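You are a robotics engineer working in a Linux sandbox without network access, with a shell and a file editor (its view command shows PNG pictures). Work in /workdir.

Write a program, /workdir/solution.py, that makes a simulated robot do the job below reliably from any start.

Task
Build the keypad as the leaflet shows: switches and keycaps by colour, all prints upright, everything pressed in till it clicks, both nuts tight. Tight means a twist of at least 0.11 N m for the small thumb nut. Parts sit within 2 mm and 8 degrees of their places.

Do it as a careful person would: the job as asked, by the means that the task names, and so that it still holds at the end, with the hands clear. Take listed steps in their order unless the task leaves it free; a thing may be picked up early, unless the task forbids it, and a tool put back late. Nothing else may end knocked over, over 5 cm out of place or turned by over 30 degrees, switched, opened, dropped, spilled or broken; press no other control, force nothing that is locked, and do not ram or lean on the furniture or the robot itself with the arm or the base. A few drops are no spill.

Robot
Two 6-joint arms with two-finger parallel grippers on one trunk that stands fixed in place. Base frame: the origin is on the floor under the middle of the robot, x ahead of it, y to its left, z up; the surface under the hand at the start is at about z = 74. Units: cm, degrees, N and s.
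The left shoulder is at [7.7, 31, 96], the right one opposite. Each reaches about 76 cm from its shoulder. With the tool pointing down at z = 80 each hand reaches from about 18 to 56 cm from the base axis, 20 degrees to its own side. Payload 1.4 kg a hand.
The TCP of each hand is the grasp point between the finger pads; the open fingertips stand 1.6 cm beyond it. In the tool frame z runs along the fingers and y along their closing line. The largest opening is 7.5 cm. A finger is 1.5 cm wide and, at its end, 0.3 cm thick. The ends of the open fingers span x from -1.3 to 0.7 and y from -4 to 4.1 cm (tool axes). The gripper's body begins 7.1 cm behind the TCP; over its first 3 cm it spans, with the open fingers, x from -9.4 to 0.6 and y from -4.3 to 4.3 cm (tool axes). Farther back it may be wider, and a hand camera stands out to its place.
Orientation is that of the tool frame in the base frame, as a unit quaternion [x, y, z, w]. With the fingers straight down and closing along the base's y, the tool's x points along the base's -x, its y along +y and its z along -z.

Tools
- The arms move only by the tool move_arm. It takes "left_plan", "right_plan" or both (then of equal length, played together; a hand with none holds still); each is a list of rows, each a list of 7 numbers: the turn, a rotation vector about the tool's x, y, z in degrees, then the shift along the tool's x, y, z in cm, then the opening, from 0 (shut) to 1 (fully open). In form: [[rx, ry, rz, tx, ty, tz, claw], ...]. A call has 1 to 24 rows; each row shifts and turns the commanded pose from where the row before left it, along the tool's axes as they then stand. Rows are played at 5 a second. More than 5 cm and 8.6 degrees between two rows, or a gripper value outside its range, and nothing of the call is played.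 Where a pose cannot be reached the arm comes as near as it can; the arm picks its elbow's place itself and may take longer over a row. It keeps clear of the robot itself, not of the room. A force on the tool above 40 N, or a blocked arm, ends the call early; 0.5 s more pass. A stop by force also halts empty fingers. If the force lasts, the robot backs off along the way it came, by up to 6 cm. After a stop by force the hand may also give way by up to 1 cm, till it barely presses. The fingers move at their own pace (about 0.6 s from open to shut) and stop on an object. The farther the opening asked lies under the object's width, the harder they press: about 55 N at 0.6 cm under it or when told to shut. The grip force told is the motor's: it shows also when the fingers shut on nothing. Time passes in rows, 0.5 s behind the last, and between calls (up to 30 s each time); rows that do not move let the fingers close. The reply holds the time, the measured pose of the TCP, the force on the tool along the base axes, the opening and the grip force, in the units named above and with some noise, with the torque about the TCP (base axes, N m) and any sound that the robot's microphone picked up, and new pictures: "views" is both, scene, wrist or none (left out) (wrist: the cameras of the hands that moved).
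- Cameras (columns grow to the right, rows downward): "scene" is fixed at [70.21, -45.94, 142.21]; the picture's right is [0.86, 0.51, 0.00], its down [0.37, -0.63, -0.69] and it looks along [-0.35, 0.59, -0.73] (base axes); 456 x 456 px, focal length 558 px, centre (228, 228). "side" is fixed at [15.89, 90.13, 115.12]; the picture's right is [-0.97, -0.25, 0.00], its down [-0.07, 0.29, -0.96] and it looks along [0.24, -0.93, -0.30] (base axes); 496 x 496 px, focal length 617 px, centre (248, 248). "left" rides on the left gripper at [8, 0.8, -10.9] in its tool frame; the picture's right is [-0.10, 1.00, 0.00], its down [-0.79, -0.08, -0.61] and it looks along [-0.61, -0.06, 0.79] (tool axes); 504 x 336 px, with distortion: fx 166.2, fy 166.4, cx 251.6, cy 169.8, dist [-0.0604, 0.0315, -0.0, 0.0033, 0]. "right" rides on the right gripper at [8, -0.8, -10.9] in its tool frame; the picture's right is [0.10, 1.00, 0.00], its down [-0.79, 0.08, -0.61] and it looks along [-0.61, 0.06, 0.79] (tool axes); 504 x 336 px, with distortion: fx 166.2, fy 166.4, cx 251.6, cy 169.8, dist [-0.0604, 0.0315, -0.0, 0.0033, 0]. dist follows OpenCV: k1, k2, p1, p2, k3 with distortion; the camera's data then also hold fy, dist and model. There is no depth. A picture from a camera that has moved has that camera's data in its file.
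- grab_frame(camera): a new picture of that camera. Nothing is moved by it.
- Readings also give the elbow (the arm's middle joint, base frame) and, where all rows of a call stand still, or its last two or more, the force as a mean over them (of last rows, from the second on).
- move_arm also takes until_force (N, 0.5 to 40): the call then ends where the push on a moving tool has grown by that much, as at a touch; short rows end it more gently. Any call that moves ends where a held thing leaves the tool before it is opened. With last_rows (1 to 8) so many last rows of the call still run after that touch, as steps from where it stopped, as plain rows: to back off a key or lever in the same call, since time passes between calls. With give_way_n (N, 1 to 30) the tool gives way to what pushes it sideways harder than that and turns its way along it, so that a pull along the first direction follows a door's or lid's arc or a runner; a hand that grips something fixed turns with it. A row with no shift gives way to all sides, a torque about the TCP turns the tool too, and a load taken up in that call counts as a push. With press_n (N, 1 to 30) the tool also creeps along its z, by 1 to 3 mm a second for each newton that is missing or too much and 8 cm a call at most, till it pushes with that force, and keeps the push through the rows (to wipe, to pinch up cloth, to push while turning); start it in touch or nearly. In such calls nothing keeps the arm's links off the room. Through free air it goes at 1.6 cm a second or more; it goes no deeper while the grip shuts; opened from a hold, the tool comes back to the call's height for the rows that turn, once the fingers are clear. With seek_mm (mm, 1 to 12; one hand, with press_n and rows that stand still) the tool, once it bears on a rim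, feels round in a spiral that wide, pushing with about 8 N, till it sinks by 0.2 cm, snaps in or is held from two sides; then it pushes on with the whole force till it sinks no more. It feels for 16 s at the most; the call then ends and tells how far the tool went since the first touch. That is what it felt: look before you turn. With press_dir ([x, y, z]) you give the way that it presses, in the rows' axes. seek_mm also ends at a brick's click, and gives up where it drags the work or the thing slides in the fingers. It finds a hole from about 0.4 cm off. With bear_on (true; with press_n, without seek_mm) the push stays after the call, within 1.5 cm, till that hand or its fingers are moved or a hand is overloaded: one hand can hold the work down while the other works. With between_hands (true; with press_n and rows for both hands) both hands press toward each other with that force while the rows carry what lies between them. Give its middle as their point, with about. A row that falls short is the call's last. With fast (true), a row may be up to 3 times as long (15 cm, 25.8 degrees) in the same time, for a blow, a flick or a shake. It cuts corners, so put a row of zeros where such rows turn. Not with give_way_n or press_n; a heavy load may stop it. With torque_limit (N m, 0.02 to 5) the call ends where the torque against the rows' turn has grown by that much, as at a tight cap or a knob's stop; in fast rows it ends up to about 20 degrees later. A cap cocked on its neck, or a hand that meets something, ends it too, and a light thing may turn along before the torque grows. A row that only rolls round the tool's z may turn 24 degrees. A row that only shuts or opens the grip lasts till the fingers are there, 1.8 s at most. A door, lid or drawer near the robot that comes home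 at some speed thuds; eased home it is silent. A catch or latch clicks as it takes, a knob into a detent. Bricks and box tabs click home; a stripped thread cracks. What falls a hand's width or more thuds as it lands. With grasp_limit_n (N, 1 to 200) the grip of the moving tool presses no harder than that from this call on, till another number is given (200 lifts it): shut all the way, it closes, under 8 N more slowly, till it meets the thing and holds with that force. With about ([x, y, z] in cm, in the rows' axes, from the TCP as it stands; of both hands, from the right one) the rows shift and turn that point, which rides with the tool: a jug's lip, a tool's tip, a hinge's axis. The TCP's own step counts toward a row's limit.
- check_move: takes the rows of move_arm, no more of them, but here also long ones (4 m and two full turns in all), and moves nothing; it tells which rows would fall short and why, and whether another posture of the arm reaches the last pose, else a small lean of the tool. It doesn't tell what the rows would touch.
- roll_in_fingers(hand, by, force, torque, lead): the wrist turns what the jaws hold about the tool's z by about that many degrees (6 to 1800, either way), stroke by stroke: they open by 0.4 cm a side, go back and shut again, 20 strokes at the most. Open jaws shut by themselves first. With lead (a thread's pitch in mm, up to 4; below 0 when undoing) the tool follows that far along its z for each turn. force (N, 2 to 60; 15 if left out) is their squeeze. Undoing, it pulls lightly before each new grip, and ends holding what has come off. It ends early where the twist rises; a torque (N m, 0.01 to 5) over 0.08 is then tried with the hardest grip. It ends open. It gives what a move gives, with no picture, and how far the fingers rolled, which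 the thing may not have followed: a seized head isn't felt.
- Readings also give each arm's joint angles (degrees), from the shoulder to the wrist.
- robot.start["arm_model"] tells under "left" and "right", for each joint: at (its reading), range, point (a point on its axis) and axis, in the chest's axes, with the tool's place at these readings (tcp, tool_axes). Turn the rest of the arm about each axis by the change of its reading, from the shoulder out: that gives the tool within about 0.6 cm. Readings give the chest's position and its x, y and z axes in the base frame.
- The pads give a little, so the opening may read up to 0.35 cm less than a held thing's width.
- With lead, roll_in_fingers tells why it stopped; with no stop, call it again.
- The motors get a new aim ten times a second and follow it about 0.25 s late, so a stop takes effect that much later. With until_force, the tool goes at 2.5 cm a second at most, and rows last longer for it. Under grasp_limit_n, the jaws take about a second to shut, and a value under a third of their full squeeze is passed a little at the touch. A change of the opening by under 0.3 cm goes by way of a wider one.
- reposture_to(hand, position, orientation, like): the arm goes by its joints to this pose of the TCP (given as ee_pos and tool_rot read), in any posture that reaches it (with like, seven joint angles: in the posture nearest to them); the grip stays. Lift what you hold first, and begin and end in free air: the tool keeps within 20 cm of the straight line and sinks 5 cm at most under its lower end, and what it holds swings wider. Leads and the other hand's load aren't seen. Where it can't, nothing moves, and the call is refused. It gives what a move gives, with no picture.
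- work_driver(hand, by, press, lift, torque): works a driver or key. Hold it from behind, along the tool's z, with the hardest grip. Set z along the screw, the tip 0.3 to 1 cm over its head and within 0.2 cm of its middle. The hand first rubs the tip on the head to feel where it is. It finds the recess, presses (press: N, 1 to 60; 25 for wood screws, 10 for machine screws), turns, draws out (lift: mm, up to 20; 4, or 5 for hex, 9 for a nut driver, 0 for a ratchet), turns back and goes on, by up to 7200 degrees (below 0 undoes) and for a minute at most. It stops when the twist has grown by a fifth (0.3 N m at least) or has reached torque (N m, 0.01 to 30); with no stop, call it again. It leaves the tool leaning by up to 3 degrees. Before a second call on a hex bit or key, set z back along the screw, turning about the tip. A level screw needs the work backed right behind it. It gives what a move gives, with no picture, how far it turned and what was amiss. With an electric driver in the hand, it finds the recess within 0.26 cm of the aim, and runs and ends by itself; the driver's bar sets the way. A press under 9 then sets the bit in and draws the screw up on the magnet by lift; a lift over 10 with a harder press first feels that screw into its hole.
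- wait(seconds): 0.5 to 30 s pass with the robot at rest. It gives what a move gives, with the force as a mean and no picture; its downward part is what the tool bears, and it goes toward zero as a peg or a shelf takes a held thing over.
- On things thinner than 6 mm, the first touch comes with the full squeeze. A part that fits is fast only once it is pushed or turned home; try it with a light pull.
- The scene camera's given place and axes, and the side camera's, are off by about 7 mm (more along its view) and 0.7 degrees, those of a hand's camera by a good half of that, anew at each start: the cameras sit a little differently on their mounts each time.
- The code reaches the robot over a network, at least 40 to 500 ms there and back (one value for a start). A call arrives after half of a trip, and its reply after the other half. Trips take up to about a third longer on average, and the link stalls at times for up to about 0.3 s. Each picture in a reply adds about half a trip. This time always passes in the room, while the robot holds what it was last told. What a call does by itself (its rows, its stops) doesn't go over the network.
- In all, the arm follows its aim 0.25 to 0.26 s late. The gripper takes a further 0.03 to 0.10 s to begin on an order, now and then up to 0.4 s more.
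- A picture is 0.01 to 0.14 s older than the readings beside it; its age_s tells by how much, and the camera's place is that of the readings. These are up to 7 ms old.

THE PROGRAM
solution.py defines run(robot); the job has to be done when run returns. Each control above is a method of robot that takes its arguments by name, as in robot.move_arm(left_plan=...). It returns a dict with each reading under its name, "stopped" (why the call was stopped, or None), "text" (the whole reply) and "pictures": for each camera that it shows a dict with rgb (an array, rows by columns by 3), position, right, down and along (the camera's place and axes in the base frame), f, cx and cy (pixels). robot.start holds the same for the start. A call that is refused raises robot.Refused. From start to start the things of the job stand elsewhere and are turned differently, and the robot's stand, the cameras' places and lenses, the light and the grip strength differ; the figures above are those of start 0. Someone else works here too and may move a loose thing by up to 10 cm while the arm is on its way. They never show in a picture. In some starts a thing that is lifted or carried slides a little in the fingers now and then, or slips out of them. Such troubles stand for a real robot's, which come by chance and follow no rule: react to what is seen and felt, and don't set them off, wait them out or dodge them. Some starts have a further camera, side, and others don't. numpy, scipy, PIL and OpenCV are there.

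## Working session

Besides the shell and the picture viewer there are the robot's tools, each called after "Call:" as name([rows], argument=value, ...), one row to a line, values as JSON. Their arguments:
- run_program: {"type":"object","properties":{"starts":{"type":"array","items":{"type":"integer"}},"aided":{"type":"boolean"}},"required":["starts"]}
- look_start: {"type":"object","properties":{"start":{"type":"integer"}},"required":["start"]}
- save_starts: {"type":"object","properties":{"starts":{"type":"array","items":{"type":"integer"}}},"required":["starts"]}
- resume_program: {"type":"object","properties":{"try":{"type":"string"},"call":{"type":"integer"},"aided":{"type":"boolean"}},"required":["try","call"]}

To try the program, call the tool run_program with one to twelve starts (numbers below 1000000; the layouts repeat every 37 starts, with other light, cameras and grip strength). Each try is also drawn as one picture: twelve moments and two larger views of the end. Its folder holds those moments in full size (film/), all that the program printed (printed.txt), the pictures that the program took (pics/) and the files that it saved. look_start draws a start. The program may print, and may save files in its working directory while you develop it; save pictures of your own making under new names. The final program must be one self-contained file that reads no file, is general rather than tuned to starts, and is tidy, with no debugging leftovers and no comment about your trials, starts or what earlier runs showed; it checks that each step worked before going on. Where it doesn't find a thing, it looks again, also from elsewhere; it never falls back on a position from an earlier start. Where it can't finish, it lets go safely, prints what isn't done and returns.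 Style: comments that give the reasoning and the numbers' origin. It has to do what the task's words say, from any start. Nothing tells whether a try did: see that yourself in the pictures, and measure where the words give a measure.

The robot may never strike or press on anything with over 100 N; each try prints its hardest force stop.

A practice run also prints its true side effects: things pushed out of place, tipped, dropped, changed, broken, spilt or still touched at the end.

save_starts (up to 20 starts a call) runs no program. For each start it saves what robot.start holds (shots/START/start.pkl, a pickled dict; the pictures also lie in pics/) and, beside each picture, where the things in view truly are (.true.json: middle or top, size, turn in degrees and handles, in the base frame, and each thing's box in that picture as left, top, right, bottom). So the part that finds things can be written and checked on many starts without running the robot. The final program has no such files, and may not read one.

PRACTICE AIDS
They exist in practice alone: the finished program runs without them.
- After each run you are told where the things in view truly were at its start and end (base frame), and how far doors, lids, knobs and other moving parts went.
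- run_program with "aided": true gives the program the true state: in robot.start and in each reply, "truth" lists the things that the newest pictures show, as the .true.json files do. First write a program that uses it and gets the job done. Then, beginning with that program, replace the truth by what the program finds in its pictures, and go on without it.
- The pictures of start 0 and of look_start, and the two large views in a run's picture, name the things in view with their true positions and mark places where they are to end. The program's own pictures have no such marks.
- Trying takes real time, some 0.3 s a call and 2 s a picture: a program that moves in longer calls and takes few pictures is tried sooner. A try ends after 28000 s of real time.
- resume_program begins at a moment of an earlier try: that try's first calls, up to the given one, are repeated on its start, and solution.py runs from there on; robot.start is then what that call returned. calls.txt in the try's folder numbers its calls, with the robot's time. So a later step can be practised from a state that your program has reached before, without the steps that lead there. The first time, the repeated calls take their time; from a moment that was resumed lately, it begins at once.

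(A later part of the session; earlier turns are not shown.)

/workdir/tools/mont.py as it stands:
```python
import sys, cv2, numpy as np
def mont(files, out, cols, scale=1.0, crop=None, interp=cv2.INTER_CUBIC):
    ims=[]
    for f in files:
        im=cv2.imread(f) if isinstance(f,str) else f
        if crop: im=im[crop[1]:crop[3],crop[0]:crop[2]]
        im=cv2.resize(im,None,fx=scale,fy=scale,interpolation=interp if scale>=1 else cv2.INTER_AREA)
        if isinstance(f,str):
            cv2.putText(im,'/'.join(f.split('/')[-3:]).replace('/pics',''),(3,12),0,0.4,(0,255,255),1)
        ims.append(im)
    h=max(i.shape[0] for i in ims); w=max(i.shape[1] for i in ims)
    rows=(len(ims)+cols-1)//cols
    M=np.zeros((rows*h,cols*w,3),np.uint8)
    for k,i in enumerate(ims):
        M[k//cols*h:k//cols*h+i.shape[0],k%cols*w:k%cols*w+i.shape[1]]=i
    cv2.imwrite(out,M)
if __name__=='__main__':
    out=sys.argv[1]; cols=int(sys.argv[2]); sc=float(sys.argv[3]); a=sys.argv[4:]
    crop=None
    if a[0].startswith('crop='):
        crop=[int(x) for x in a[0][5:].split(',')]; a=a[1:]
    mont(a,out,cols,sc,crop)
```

View /workdir/v/b.png

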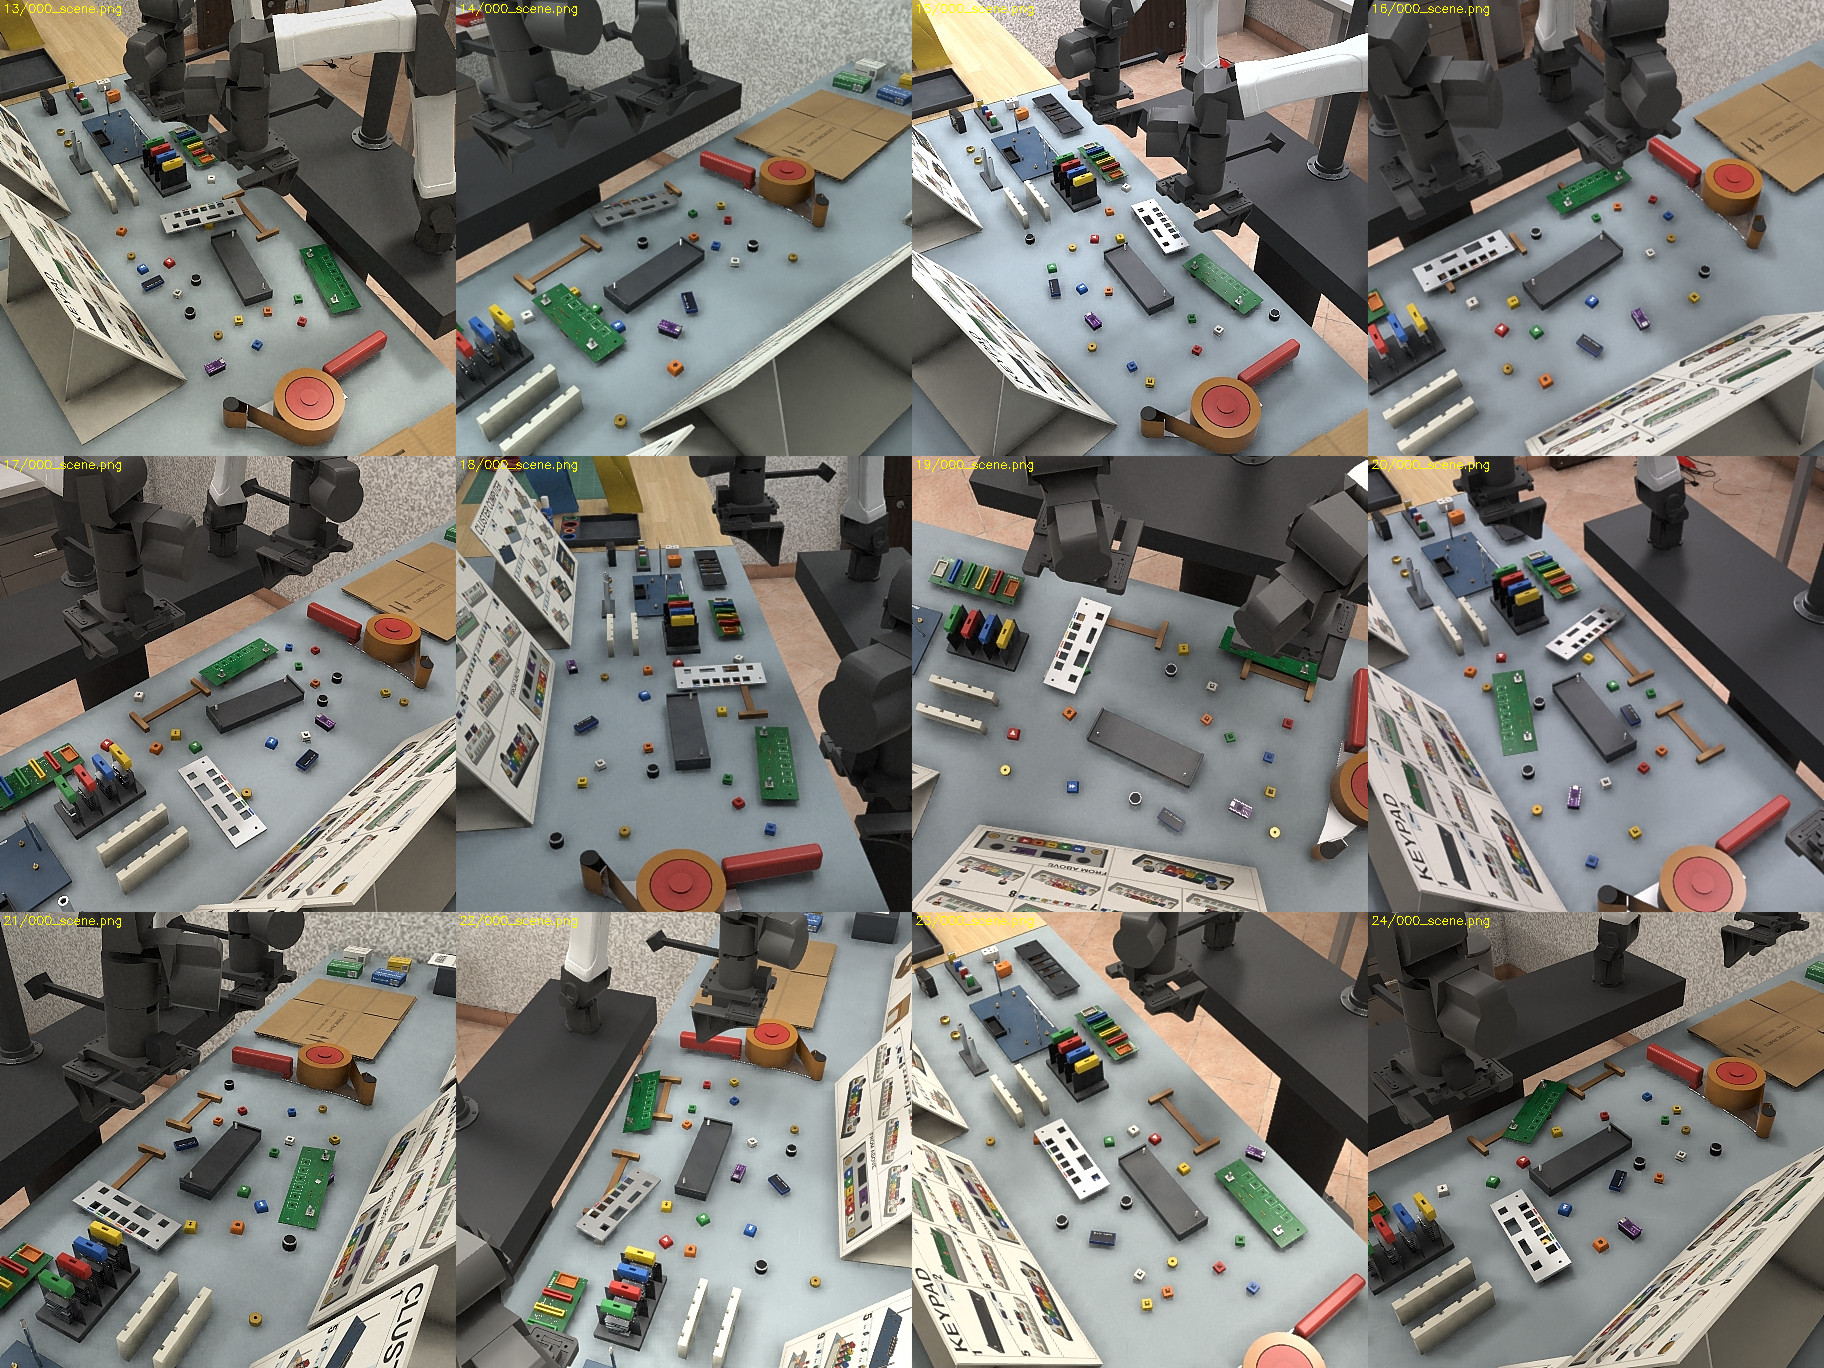

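View /workdir/v/c.png

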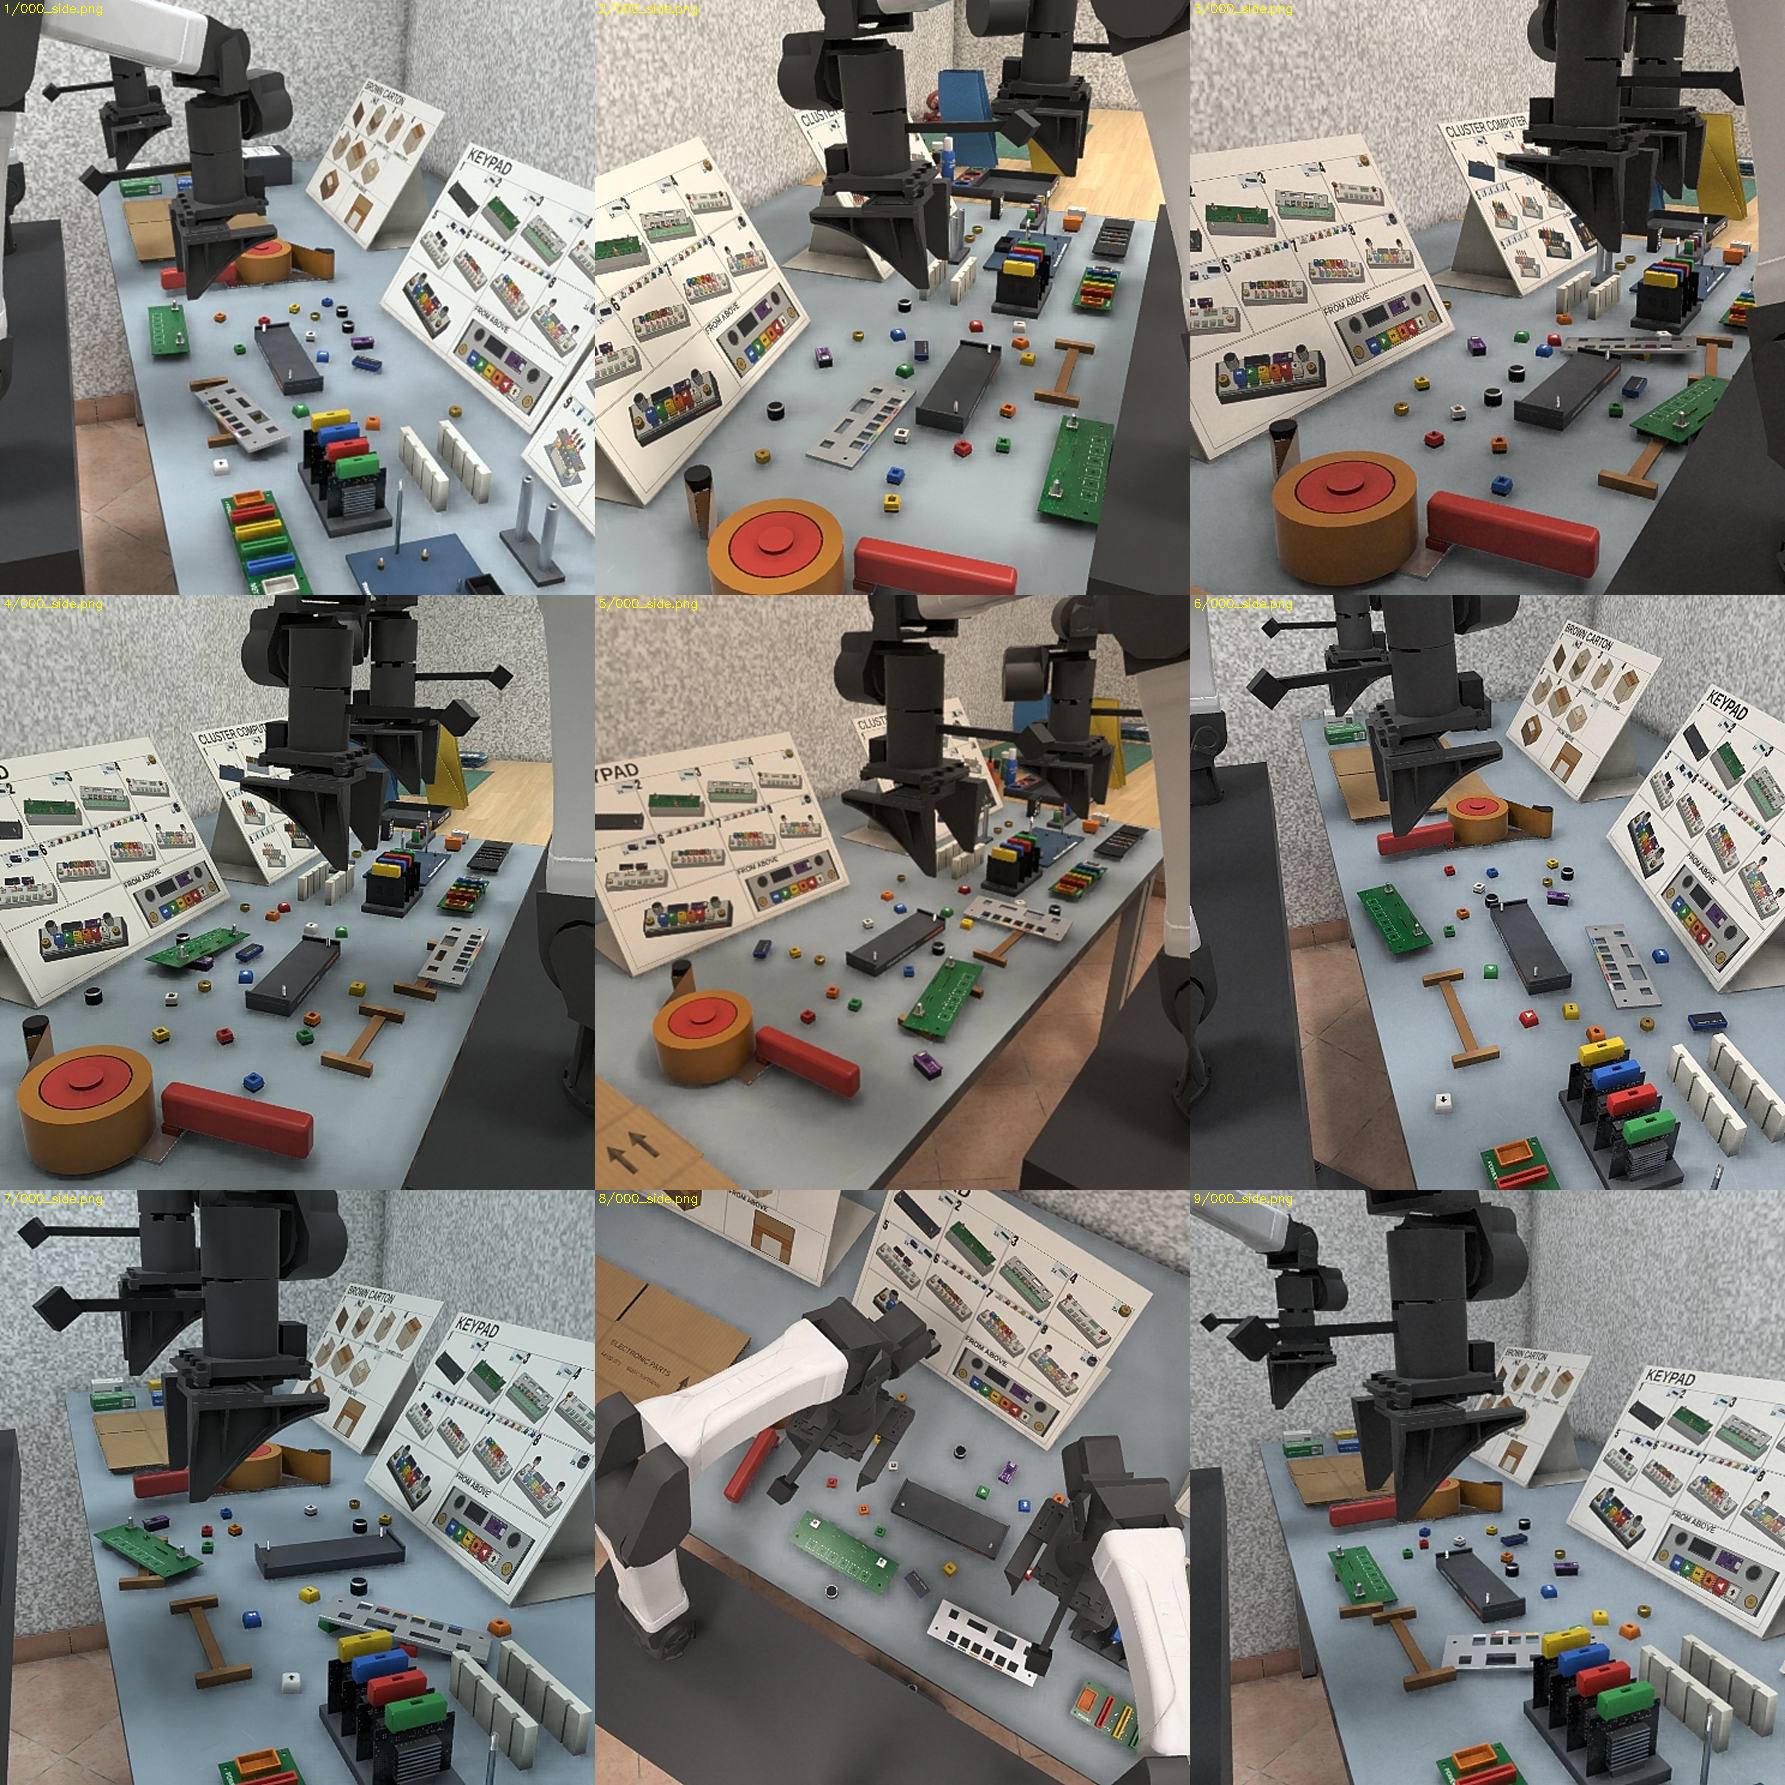

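```bash
cd /workdir; cat > tools/tab.py <<'E'
import json,glob,pickle,numpy as np,sys
for s in range(37):
    T={}
    for f in glob.glob(f'shots/{s}/pics/*.true.json'):
        for t in json.load(open(f))['things']:
            T[(t['name'],tuple(t['centre']))]=t
    o=f'{s:2d} '
    for k,t in T.items():
        n=''.join(w[0] for w in k[0].split())
        if k[0] in('keypad base','keypad circuit board','switch plate'): o+=f"{n}({t['centre'][0]:.0f},{t['centre'][1]:.0f},{t['yaw']:.0f},t{t['tilt']}) "
    o+=' | '
    for k,t in T.items():
        if 'module' in k[0] or 'key switch' in k[0] or 'keycap' in k[0]: o+=f"{k[0][0]}{'M' if 'module' in k[0] else 'S' if 'switch' in k[0] else 'C'}{t['yaw']:.0f}"+(f"t{t['tilt']}" if t['tilt'] else '')+' '
    P=np.array([t['centre'] for t in T.values()])
    o+=f" x{P[:,0].min():.0f}..{P[:,0].max():.0f} y{P[:,1].min():.0f}..{P[:,1].max():.0f}"
    print(o)
E
python3 tools/tab.py
```

```text
 0 kb(36,4,-77,t0) kcb(24,17,78,t0) sp(23,-5,-102,t0)  | bM-109 pM80 bS-91 bC-114 gS74 gC-111 yS-115 yC-105 oS-71  x23..54 y-18..25
 1 kb(46,3,-90,t0) kcb(31,17,-95,t0) sp(36,-11,-77,t4)  | bM135 pM-4 bS-60 bC-22 gS-171 gC12 yS141 yC108 oS-141  x31..63 y-16..21
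 2 kb(35,6,-90,t0) kcb(20,17,-89,t0) sp(44,16,-94,t0)  | bM-70 pM126 bS-91 bC133 gS6 gC-109 yS-73 yC91 oS168  x20..54 y-14..29
 3 kb(36,-7,-90,t0) kcb(22,-8,77,t0) sp(34,-23,-166,t6)  | bM-87 pM-48 bS-89 bC-88 gS-158 gC-79 yS-127 yC-98 oS-57  x22..65 y-27..14
 4 kb(42,4,-87,t0) kcb(57,2,87,t6) sp(25,-11,-91,t4)  | bM-96 pM-177 bS163 bC114 gS-128 gC-65 yS-115 yC-87 oS171  x25..61 y-15..25
 5 kb(52,9,-91,t0) kcb(39,16,-77,t0) sp(41,-8,-178,t12)  | bM-56 pM-21 bS129 bC65 gS-77 gC2 yS-24 yC-169 oS-69  x34..67 y-16..29
 6 kb(46,-8,-93,t0) kcb(30,4,-82,t0) sp(57,-15,-102,t0)  | bM-10 pM-30 bS10 bC-100 gS173 gC-109 yS-78 yC-106 oS-78  x30..63 y-28..12
 7 kb(52,10,176,t0) kcb(31,19,-66,t0) sp(53,-9,141,t8)  | bM179 pM-162 bS-89 bC-5 gS-108 gC-71 yS-49 yC-69 oS-68  x31..64 y-14..28
 8 kb(42,7,-85,t0) kcb(29,18,-90,t0) sp(28,-7,-86,t0)  | bM69 pM-1 bS-102 bC27 gS-172 gC-84 yS-68 yC-105 oS-139  x23..58 y-17..26
 9 kb(46,8,-90,t0) kcb(32,16,92,t4) sp(44,-10,153,t8)  | bM-174 pM-19 bS-49 bC-100 gS-97 gC-88 yS-57 yC64 oS120  x32..62 y-10..30
10 kb(47,9,-90,t0) kcb(30,23,-88,t8) sp(32,-4,-89,t0)  | bM-91 pM-57 bS-166 bC-69 gS26 gC-43 yS-13 yC111 oS-85  x30..62 y-5..30
11 kb(38,9,-74,t0) kcb(26,11,102,t16) sp(30,-11,-7,t14)  | bM-148 pM-91 bS-70 bC-101 gS-101 gC-61 yS-151 yC-88 oS-96  x26..59 y-11..29
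12 kb(45,-7,178,t0) kcb(28,7,-80,t0) sp(24,-12,91,t18)  | bM97 pM-173 bS-45 bC-88 gS-107 gC-52 yS-105 yC-11 oS-108  x24..59 y-19..19
13 kb(34,10,-98,t0) kcb(20,20,-103,t0) sp(33,-7,-10,t0)  | bM-176 pM179 bS118 bC-171 gS-112 gC-74 yS-112 yC51 oS-116  x20..51 y-9..27
14 kb(39,-9,-92,t0) kcb(37,-24,176,t0) sp(23,1,-106,t5)  | bM-35 pM17 bS-65 bC-98 gS-97 gC-82 yS-44 yC-92 oS-100  x23..54 y-31..14
15 kb(41,-2,-90,t0) kcb(28,7,-81,t0) sp(29,-13,-96,t0)  | bM72 pM-84 bS-92 bC-174 gS-26 gC-106 yS-38 yC73 oS-116  x24..56 y-24..19
16 kb(37,12,-87,t0) kcb(23,26,-91,t0) sp(24,-2,88,t3)  | bM-163 pM-9 bS3 bC104 gS171 gC-86 yS-175 yC-96 oS-32  x23..54 y-6..34
17 kb(40,9,-102,t0) kcb(29,15,-90,t0) sp(51,-9,173,t0)  | bM97 pM-179 bS128 bC-72 gS-129 gC-4 yS-30 yC140 oS-87  x29..57 y-9..30
18 kb(46,3,-90,t0) kcb(33,12,-98,t0) sp(38,-12,-179,t9)  | bM39 pM103 bS157 bC-155 gS162 gC57t1 yS-92 yC87 oS-82  x33..66 y-19..25
19 kb(49,-3,82,t0) kcb(27,13,-96,t19) sp(35,-18,-3,t1)  | bM-107 pM-101 bS-4 bC-74 gS-57 gC-49 yS-2 yC21 oS-112  x27..58 y-22..20
20 kb(36,-7,-90,t0) kcb(47,-15,71,t6) sp(26,-26,-162,t3)  | bM-95 pM-127 bS-51 gS-15 gC-90 yS-90 yC-69 oS-77 oC131  x25..52 y-28..15
21 kb(36,3,-90,t0) kcb(51,4,-79,t7) sp(30,-15,-6,t1)  | bM51 pM-108t6 bS-146 bC-46 gS-82 gC-80 yS147 yC-69 oS-91  x25..55 y-22..25
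22 kb(36,13,-90,t0) kcb(20,24,103,t18) sp(25,-1,-105,t6)  | bM140 pM-96 bS152 bC84 gS-81 gC-40 yS-38 yC-79 oS-22  x20..59 y-6..35
23 kb(46,8,-90,t0) kcb(34,18,-90,t0) sp(55,-6,89,t0)  | bM-41 pM120 bS15 bC-87 gS139 gC-24 yS-117 yC4 oS-109  x28..65 y-18..29
24 kb(36,-2,-90,t0) kcb(21,-0,117,t4) sp(43,-18,170,t8)  | bM121 pM-177 bS-2 bC118 gS-45 gC-59 yS143 yC70 oS35  x21..52 y-18..20
25 kb(36,9,-89,t0) kcb(29,-8,176,t10) sp(51,20,-102,t15)  | bM-18 pM-16 bS89 bC52 gS18 gC141 yS-56 yC92 oS-117  x29..56 y-8..29
26 kb(41,8,-90,t0) kcb(30,16,97,t16) sp(28,-4,-118,t0)  | bM134 pM-95 bS-72 bC33 gS-130 gC67 yS-79 yC162 oS-72  x28..56 y-11..30
27 kb(46,8,-90,t0) kcb(32,18,-114,t0) sp(32,-4,-84,t0)  | bM-158 pM179 bS17 bC8 gS-69 gC88 yS111 yC-117 oS95  x32..66 y-15..30
28 kb(41,4,-87,t0) kcb(25,2,-118,t4) sp(33,-16,-20,t2)  | bM145 pM-144 bS138 bC-50 gS95 gC-79 yS116 yC81 oS-110  x25..58 y-17..25
29 kb(44,-1,-77,t0) kcb(31,11,-95,t0) sp(32,-12,97,t0)  | bM-162 pM116 bS108 bC-84 gS-103 gC-94 yS106 yC160 oS-107  x31..63 y-22..18
30 kb(49,-8,-86,t0) kcb(31,1,94,t0) sp(38,-27,5,t7)  | bM158 pM-114 bS-54 bC83 gS-66 gC-96 yS-34 yC108 oS70  x31..66 y-27..17
31 kb(42,10,-90,t0) kcb(24,16,126,t0) sp(40,-9,-158,t1)  | bM-59 pM-122 bS-57 bC-46 gS-97 gC-82 yS-68 yC-132 oS-9  x24..61 y-9..30
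32 kb(46,3,-90,t0) kcb(32,11,-73,t0) sp(32,-14,69,t0)  | bM89 pM-78 bS-168 bC-115 gS-139 gC-82 yS-100 yC40 oS78  x32..59 y-20..25
33 kb(41,3,-90,t0) kcb(29,20,18,t0) sp(40,-14,29,t1)  | bM-70t1 pM-121 bS169 bC-105 gS2 gC-87 yS-109 yC36 oS-69  x29..58 y-14..24
34 kb(45,-1,105,t0) kcb(57,1,-86,t0) sp(32,-12,-85,t0)  | bM71 pM20 bS-99 bC89 gS-80 gC-66 yS-80 yC-2 oS34  x29..64 y-24..20
35 kb(44,4,-94,t0) kcb(32,15,-78,t0) sp(43,-10,-179,t5)  | bM-54 pM-172 bS-106 bC-161 gS-111 gC-120 yS-160 yC129t1 oS-81  x32..64 y-13..24
36 kb(36,12,-90,t0) kcb(22,26,-97,t0) sp(41,-5,-174,t14)  | bM68 pM-67 bS-72 bC111 gS-114 gC-159 yS13 yC-176 oS-68  x18..49 y-5..30
```

Call:
look_start(start=15)

```text
time_s: 0.0
left_ee_pos: [31.98, 9.94, 96.09]
left_tool_rot: [-0.001, 1.0, 0.002, 0.003]
left_wrist_force: [0.2, 0.4, -0.9]
left_torque: [0.04, 0.02, -0.02]
left_grip_width: 7.5
left_finger_force: 0.0
left_joint angles: [33.6, 20.2, 0.0, 85.0, 74.7, 90.4, 33.6]
left_elbow: [15.3, 23.8, 120.8]
right_ee_pos: [31.26, -23.91, 96.05]
right_tool_rot: [0.001, 1.0, 0.004, -0.001]
right_wrist_force: [-0.5, -0.3, 0.0]
right_torque: [-0.02, 0.03, 0.01]
right_grip_width: 7.5
right_finger_force: 0.1
right_joint angles: [11.4, 6.9, 0.0, 101.7, 71.4, 89.6, 11.4]
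right_elbow: [11.07, -29.0, 122.2]
chest position: [-0.01, -0.01, 96.01]
chest axes: [[1.0, 0.0, 0.0], [0.0, 1.0, 0.0], [0.0, 0.0, 1.0]]
pictures: runs/004_start15/pics/000_scene.png, runs/004_start15/pics/000_right.png, runs/004_start15/pics/000_left.png, runs/004_start15/pics/000_side.png
```

```bash
cd /workdir; mkdir -p exp; cat > exp/base.py <<'E'
import numpy as np, pickle, time, os, cv2
from scipy.spatial.transform import Rotation as Rot
np.set_printoptions(precision=2, suppress=True, linewidth=160)
DOWN = np.array([[-1.,0,0],[0,1,0],[0,0,-1]])
def Rz(d): return Rot.from_euler('z', d, degrees=True).as_matrix()
def Ry(d): return Rot.from_euler('y', d, degrees=True).as_matrix()
def Rx(d): return Rot.from_euler('x', d, degrees=True).as_matrix()
LOG=[]
class Arm:
    def __init__(s, robot, name):
        s.r=robot; s.n=name; s.take(robot.start); s.cp=s.p.copy(); s.cR=s.R.copy(); s.claw=1.0
    def take(s, rep):
        s.rep=rep
        s.p=np.array(rep[s.n+'_ee_pos'],float); s.R=Rot.from_quat(rep[s.n+'_tool_rot']).as_matrix()
        s.q=np.array(rep[s.n+'_joint angles']); s.F=np.array(rep[s.n+'_wrist_force']); s.w=rep[s.n+'_grip_width']
    def rows(s, p, R, claw, step=4.0, ang=8.0):
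        n=int(max(1,np.ceil(np.linalg.norm(p-s.cp)/step),np.ceil(np.degrees(Rot.from_matrix(s.cR.T@R).magnitude())/ang)))
        rv=Rot.from_matrix(s.cR.T@R).as_rotvec()/n; d=(p-s.cp)/n; out=[]; C=s.cR.copy()
        for i in range(n):
            out.append([*np.degrees(rv), *(C.T@d), claw]); C=C@Rot.from_rotvec(rv).as_matrix()
        return [[float(x) for x in r] for r in out]
    def go(s, p, R=None, claw=None, views='none', step=4.0, hold=0, tag='', **kw):
        p=np.array(p,float); R=s.cR if R is None else R
        if claw is not None: s.claw=claw
        rows=s.rows(p,R,s.claw,step)+[[0,0,0,0,0,0,s.claw]]*hold
        t=time.time()
        while rows:
            rep=s.r.move_arm(**{s.n+'_plan':rows[:24]}, views=views if len(rows)<=24 else 'none', **kw); rows=rows[24:]
        s.cp=p; s.cR=R; s.take(rep)
        print(tag,s.n,'cmd',p,'err',s.p-p,'rot',Rot.from_matrix(s.R@R.T).as_rotvec(degrees=True),'F',s.F,'w',s.w,'q',s.q,rep['stopped'],'t',rep['time_s'],'real %.1f'%(time.time()-t))
        LOG.append(dict(tag=tag,arm=s.n,cp=p,cR=R,rep=rep))
        return rep
def dump():
    pickle.dump(LOG,open('log.pkl','wb'))
E
cat > exp/e1.py <<'E'
def run(robot):
    print(os.getcwd(), os.listdir('.'), os.cpu_count())
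    L=Arm(robot,'left'); R=Arm(robot,'right')
    LOG.append(dict(tag='start',rep=robot.start))
    rep=R.go([33,-21,96],DOWN,views='wrist'); print(rep['text']); print(rep.keys())
    # leaflet
    for p,t in [([48,-8,96],40),([50,-5,90],50),([50,5,90],50),([48,0,98],55),([52,-8,82],35)]:
        R.go(p,Ry(-t)@DOWN,views='wrist',tag='leaf')
    R.go([35,-10,90],DOWN,views='both')
    for p in [[38,-10,79],[48,-6,79],[53,-14,79],[28,-5,81],[40,3,81]]:
        R.go(p,DOWN,views='wrist',tag='look')
    R.go([35,-10,90],DOWN)
    R.go([30,-30,96],DOWN)
    L.go([32,20,92],DOWN,views='wrist')
    for p in [[28,17,81],[38,20,79],[47,14,79]]:
        L.go(p,DOWN,views='wrist',tag='look')
    L.go([40,14,85],DOWN,claw=0.0,views='both',hold=4)
    L.go([40,14,85],DOWN,claw=0.25,views='wrist',hold=4)
    dump()
E
cat exp/base.py exp/e1.py > solution.py
```

```text
(no output)
```

Call:
run_program(starts=[0], aided=true)

```text
start 0: the program ran to its end; ended at 39 s after 20 calls; force stops 0; side effects: none; picture: runs/005_start0/film.png
truly, at the start (base frame, cm): keypad base middle [35.6, 3.5, 75.7], turned -77.0 degrees; keypad circuit board middle [23.5, 17.3, 76.2], turned 78.0 degrees; switch plate middle [23.2, -5.3, 75.4], turned -102.0 degrees; small thumb nut middle [50.5, 12.2, 74.5], turned -76.0 degrees; black knob middle [50.2, 3.3, 74.7], turned -159.0 degrees; small thumb nut middle [47.2, -12.4, 74.5], turned -85.0 degrees; black knob middle [53.5, -3.5, 74.7], turned 149.0 degrees; blue display module middle [51.1, -17.5, 74.6], turned -109.0 degrees; purple controller module middle [44.6, -3.9, 74.8], turned 80.0 degrees; blue key switch middle [33.4, 24.7, 74.8], turned -91.0 degrees; blue keycap middle [48.8, -4.4, 74.5],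 turned -114.0 degrees; green key switch middle [39.0, 21.1, 74.8], turned 74.0 degrees; green keycap middle [40.4, -9.4, 74.5], turned -111.0 degrees; yellow key switch middle [53.9, 17.5, 74.8], turned -115.0 degrees; yellow keycap middle [32.1, -14.7, 74.5], turned -105.0 degrees; orange key switch middle [43.0, 11.8, 74.8], turned -71.0 degrees
truly, at the end (base frame, cm): keypad base middle [35.6, 3.5, 75.7], turned -77.0 degrees; keypad circuit board middle [23.5, 17.3, 76.2], turned 78.0 degrees; switch plate middle [23.2, -5.3, 75.4], turned -102.0 degrees; small thumb nut middle [50.5, 12.2, 74.5], turned -76.0 degrees; black knob middle [50.2, 3.3, 74.7], turned -159.0 degrees; small thumb nut middle [47.2, -12.4, 74.5], turned -85.0 degrees; black knob middle [53.5, -3.5, 74.7], turned 149.0 degrees; blue display module middle [51.1, -17.5, 74.6], turned -109.0 degrees; purple controller module middle [44.6, -3.9, 74.8], turned 80.0 degrees; blue key switch middle [33.4, 24.7, 74.8], turned -91.0 degrees; blue keycap middle [48.8, -4.4, 74.5], turned -114.0 degrees; green key switch middle [39.0, 21.1, 74.8], turned 74.0 degrees; green keycap middle [40.4, -9.4, 74.5], turned -111.0 degrees; yellow key switch middle [53.9, 17.5, 74.8], turned -115.0 degrees; yellow keycap middle [32.1, -14.7, 74.5], turned -105.0 degrees; orange key switch middle [43.0, 11.8, 74.8], turned -71.0 degrees
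124.1  29.5] None t 7.9 real 2.4
leaf right cmd [52. -8. 82.] err [-0.02 -0.11  0.2 ] rot [-0.08 -0.28 -0.51] F [-0.2 -0.9  0.1] w 7.51 q [ 28.8  40.7   0.   89.9  17.7 106.5  24.5] None t 10.0 real 2.4
 right cmd [ 35. -10.  90.] err [ 0.17 -0.22 -0.56] rot [-0.46 -0.11 -0.11] F [ 0.8 -0.3 -1.4] w 7.51 q [30.7 28.3  0.  88.7 63.2 90.5 30.8] None t 12.1 real 3.0
look right cmd [ 38. -10.  79.] err [0.18 0.33 0.45] rot [-0.11 -0.57 -0.23] F [-0.3  0.2  0.4] w 7.51 q [29.2 41.7  0.  91.  46.8 90.4 29.5] None t 14.0 real 2.2
look right cmd [48. -6. 79.] err [-0.16  0.34  0.39] rot [-0.23 -0.57 -0.23] F [-2.8 -0.9 -0.5] w 7.51 q [27.9 70.6  0.  36.2 72.8 90.5 28.1] None t 15.6 real 2.1
look right cmd [ 53. -14.  79.] err [-1.    1.82  0.3 ] rot [-0.34 -1.03 -0.34] F [-0.8 -0.3  1.1] w 7.51 q [19.6 80.9  0.  15.6 82.6 90.6 19.9] None t 17.4 real 2.1
look right cmd [28. -5. 81.] err [-1.09  1.9  -0.77] rot [-0.46  0.46  0.23] F [ 1.1  0.8 -0.4] w 7.51 q [ 46.8  32.7   0.  104.8  43.2  90.   46.6] None t 20.0 real 3.1
look right cmd [40.  3. 81.] err [-1.32  1.81  0.31] rot [ 0.34 -0.46 -0.11] F [-2.6 -3.1  0.8] w 7.51 q [43.2 63.2  0.  46.4 69.9 90.1 43.3] None t 21.9 real 2.4
 right cmd [ 35. -10.  90.] err [-1.12  1.86 -0.42] rot [-0.23 -0.11 -0.11] F [ 0.8  2.4 -0.1] w 7.51 q [34.2 28.   0.  88.9 63.1 90.2 34.3] None t 24.1 real 1.6
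 right cmd [ 30. -30.  96.] err [-0.81  1.78 -0.21] rot [-0.69  0.   -0.23] F [ 0.6  0.4 -0.3] w 7.51 q [  4.1   1.2   0.  108.4  70.4  90.7   4.2] None t 26.3 real 2.2
 left cmd [32. 20. 92.] err [-0.17  0.13  0.06] rot [-0.46  0.11 -0.11] F [-0.9  1.   0. ] w 7.51 q [ 17.9  11.5   0.  105.5  63.   89.6  17.8] None t 28.6 real 2.6
look left cmd [28. 17. 81.] err [-0.06 -0.11  0.07] rot [-0.69 -0.34 -0.11] F [ 0.9 -0.8  0.8] w 7.51 q [ 26.2  17.    0.  126.5  35.9  89.5  26.1] None t 30.5 real 2.3
look left cmd [38. 20. 79.] err [-0.43 -0.18  0.06] rot [-0.46 -0.34  0.11] F [-2.6  0.5  0.1] w 7.51 q [ 15.7  33.9   0.  105.7  39.9  89.8  15.8] None t 32.2 real 2.4
look left cmd [47. 14. 79.] err [-0.05 -0.07  0.18] rot [-0.46 -0.34 -0.11] F [-2.9  1.3  0.5] w 7.51 q [19.4 55.8  0.  65.6 58.1 89.7 19.3] None t 34.0 real 2.2
 left cmd [40. 14. 85.] err [ 0.15 -0.16 -0.27] rot [-0.34  0.   -0.34] F [ 0.8 -0.1 -1.1] w 0.0 q [22.6 37.1  0.  85.8 57.  89.6 22.4] None t 36.4 real 3.0
 left cmd [40. 14. 85.] err [ 0.1  -0.08 -0.26] rot [ 0.    0.11 -0.34] F [ 0.1 -0.8 -0.5] w 1.9 q [22.7 37.1  0.  85.8 57.2 90.  22.3] None t 38.9 real 2.6
```

```bash
cd /workdir; ls runs/005_start0 runs/005_start0/pics | tr '\n' ' '; head -c 3500 runs/005_start0/printed.txt; head -5 runs/005_start0/calls.txt; ls
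```

```text
runs/005_start0: calls.txt film film.png log.pkl pics printed.txt solution.py  runs/005_start0/pics: 000_left.json 000_left.png 000_right.json 000_right.png 000_scene.json 000_scene.png 000_side.json 000_side.png 001_right.json 001_right.png 002_right.json 002_right.png 003_right.json 003_right.png 004_right.json 004_right.png 006_right.json 006_right.png 007_right.json 007_right.png 008_right.json 008_right.png 008_scene.json 008_scene.png 009_right.json 009_right.png 010_right.json 010_right.png 011_right.json 011_right.png 013_right.json 013_right.png 014_right.json 014_right.png 018_left.json 018_left.png 019_left.json 019_left.png 021_left.json 021_left.png 022_left.json 022_left.png 023_left.json 023_left.png 023_scene.json 023_scene.png 024_left.json 024_left.png /workdir/runs/005_start0 ['.link', 'solution.py', 'printed.txt', 'pics'] 2
 right cmd [ 33. -21.  96.] err [-0.04 -0.09  0.04] rot [ 0.34 -0.11  0.11] F [0.8 1.1 0. ] w 7.51 q [15.8 11.7  0.  96.  72.1 89.7 15.7] None t 1.0 real 1.7
time_s: 1.0
left_ee_pos: [27.27, 44.59, 101.12]
left_tool_rot: [-0.002, 1.0, 0.005, -0.001]
left_wrist_force: [0.9, 0.2, 0.3]
left_torque: [0.01, 0.0, 0.01]
left_grip_width: 7.51
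left_finger_force: 0.0
left_joint angles: [-29.4, 5.2, 0.0, 92.1, 82.5, 90.6, -29.2]
left_elbow: [9.79, 32.1, 122.31]
right_ee_pos: [32.96, -21.09, 96.04]
right_tool_rot: [-0.001, 1.0, 0.003, 0.001]
right_wrist_force: [0.8, 1.1, 0.0]
right_torque: [0.02, 0.05, -0.01]
right_grip_width: 7.51
right_finger_force: 0.0
right_joint angles: [15.8, 11.7, 0.0, 96.0, 72.1, 89.7, 15.7]
right_elbow: [13.1, -28.0, 121.8]
right joints allow a turn about the tool's z of: [100.0, -140.0]
chest position: [-0.0, 0.02, 96.01]
chest axes: [[1.0, 0.0, 0.0], [0.0, 1.0, 0.0], [0.0, 0.0, 1.0]]
dict_keys(['stopped', 'text', 'time_s', 'left_ee_pos', 'left_tool_rot', 'left_wrist_force', 'left_torque', 'left_grip_width', 'left_finger_force', 'left_joint angles', 'left_elbow', 'right_ee_pos', 'right_tool_rot', 'right_wrist_force', 'right_torque', 'right_grip_width', 'right_finger_force', 'right_joint angles', 'right_elbow', "right joints allow a turn about the tool's z of", 'chest position', 'chest axes', 'truth', 'pictures'])
leaf right cmd [48. -8. 96.] err [-0.31 -0.33  0.15] rot [0.18 0.48 0.19] F [-1.8 -1.8 -0.6] w 7.51 q [ 32.   20.7   0.   89.5  34.6 109.4  25.7] None t 3.1 real 3.0
leaf right cmd [50. -5. 90.] err [ 0.19 -0.32  0.75] rot [ 0.71 -0.05 -0.17] F [0.4 0.  0.4] w 7.51 q [ 35.6  26.2   0.   99.9   9.6 116.1  25.3] None t 4.6 real 2.1
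leaf right cmd [50.  5. 90.] err [ 0.   -0.19  0.36] rot [0.47 0.1  0.35] F [-2.1 -1.5 -0.6] w 7.51 q [ 45.5  41.    0.   76.1  22.8 122.6  33.2] None t 6.2 real 2.1
leaf right cmd [48.  0. 98.] err [-0.01  0.34 -0.56] rot [0.46 0.49 0.37] F [1.2 1.5 1. ] w 7.51 q [ 44.2  24.8   0.   88.3  21.4 124.1  29.5] None t 7.9 real 2.4
leaf right cmd [52. -8. 82.] err [-0.02 -0.11  0.2 ] rot [-0.08 -0.28 -0.51] F [-0.2 -0.9  0.1] w 7.51 q [ 28.8  40.7   0.   89.9  17.7 106.5  24.5] None t 10.0 real 2.4
 right cmd [ 35. -10.  90.] err [ 0.17 -0.22 -0.56] rot [-0.46 -0.11 -0.11] F [ 0.8 -0.3 -1.4] w 7.51 q [30.7 28.3  0.  88.7 63.2 90.5 30.8] None t 12.1 real 3.0
look right cmd [ 38. -10.  79.] err [0.18 0.33 0.45] rot [-0.11 -0.57 -0.23] F [-0.3  0.2  0.4] w 7.51 q [29.2 41.7  0.  91.  46.8 90.4 29.5] None t 14.0 real 2.2
look right cmd [48. -6. 79.] err [-0.16  0.34  0.39] rot [-0.23 -0.57 -0.23] F [-2.8 -0.9 -0.5] w 7.51 q [27.9 70.6  0.  36.2 72.8 90.5 28.1] None t 15.6 real 2.1
look right cmd [ 53. -14.  79.] err [-1.    1.82  0.3 ] rot [-0.34 -1.03 -0.34] F [-0.8 -0.3  1.1] w 7.51 q [19.6 80.9  0.  15.6 82.6 90.6 19.9] None t 17.4 real 2.1
look right cmd [28. -5. 81.] err [-1.09  1.9  -0.77] rot [-0.46  0.46  0.23] F [ 1.1  0.8 -0.4] w 7.51 q [ 46.8  32.7   0.  104.8  43.2  90.   46.6] None t 20.0 real 3.1
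look right cmd [40.  3. 81.] err [-1.32  1.81  0.31] rot [ 0.34 -0.46 -0.11] F [-2.6 -3.1  0.8] w 7.51 q [43.2 63.2  0.  46.4 69.9 90.1 43.3] None t 21.9 real 2.4
 right cmd [ 35. -10.  90.] err [-1.12  1.86 -0.42] rot [-0.23 -0.11 -0.11] F [ 0.8  2.4 -0.1] w 7.51 q [34.2 28.   0.  88.9 63.1 90.2 34.3] None t 24.1 real 1.6
 right cmd [ 30. -30.  96.] err [-0.81  1.78 -0.21] rot [-0.69  0.   -0.23] F [ 0.6  0.4 -0.3] 1 1.0 s move_arm
2 3.1 s move_arm
3 4.6 s move_arm
4 6.2 s move_arm
5 7.9 s move_arm
exp
pics
runs
shots
solution.py
start0
tools
v
```

```bash
cd /workdir; python3 - <<'E'
import cv2,sys
sys.path.insert(0,'tools')
from mont import mont
r='runs/005_start0/pics/'
ims=[cv2.imread(r+f'{k:03d}_right.png')[::-1,::-1] for k in (2,3,4,6,7)]
mont(ims,'v/a.png',2,1.9)
mont([r+f for f in ['009_right.png','010_right.png','013_right.png','014_right.png','019_left.png','021_left.png']],'v/b.png',2,1.9)
E
```

```text
(no output)
```

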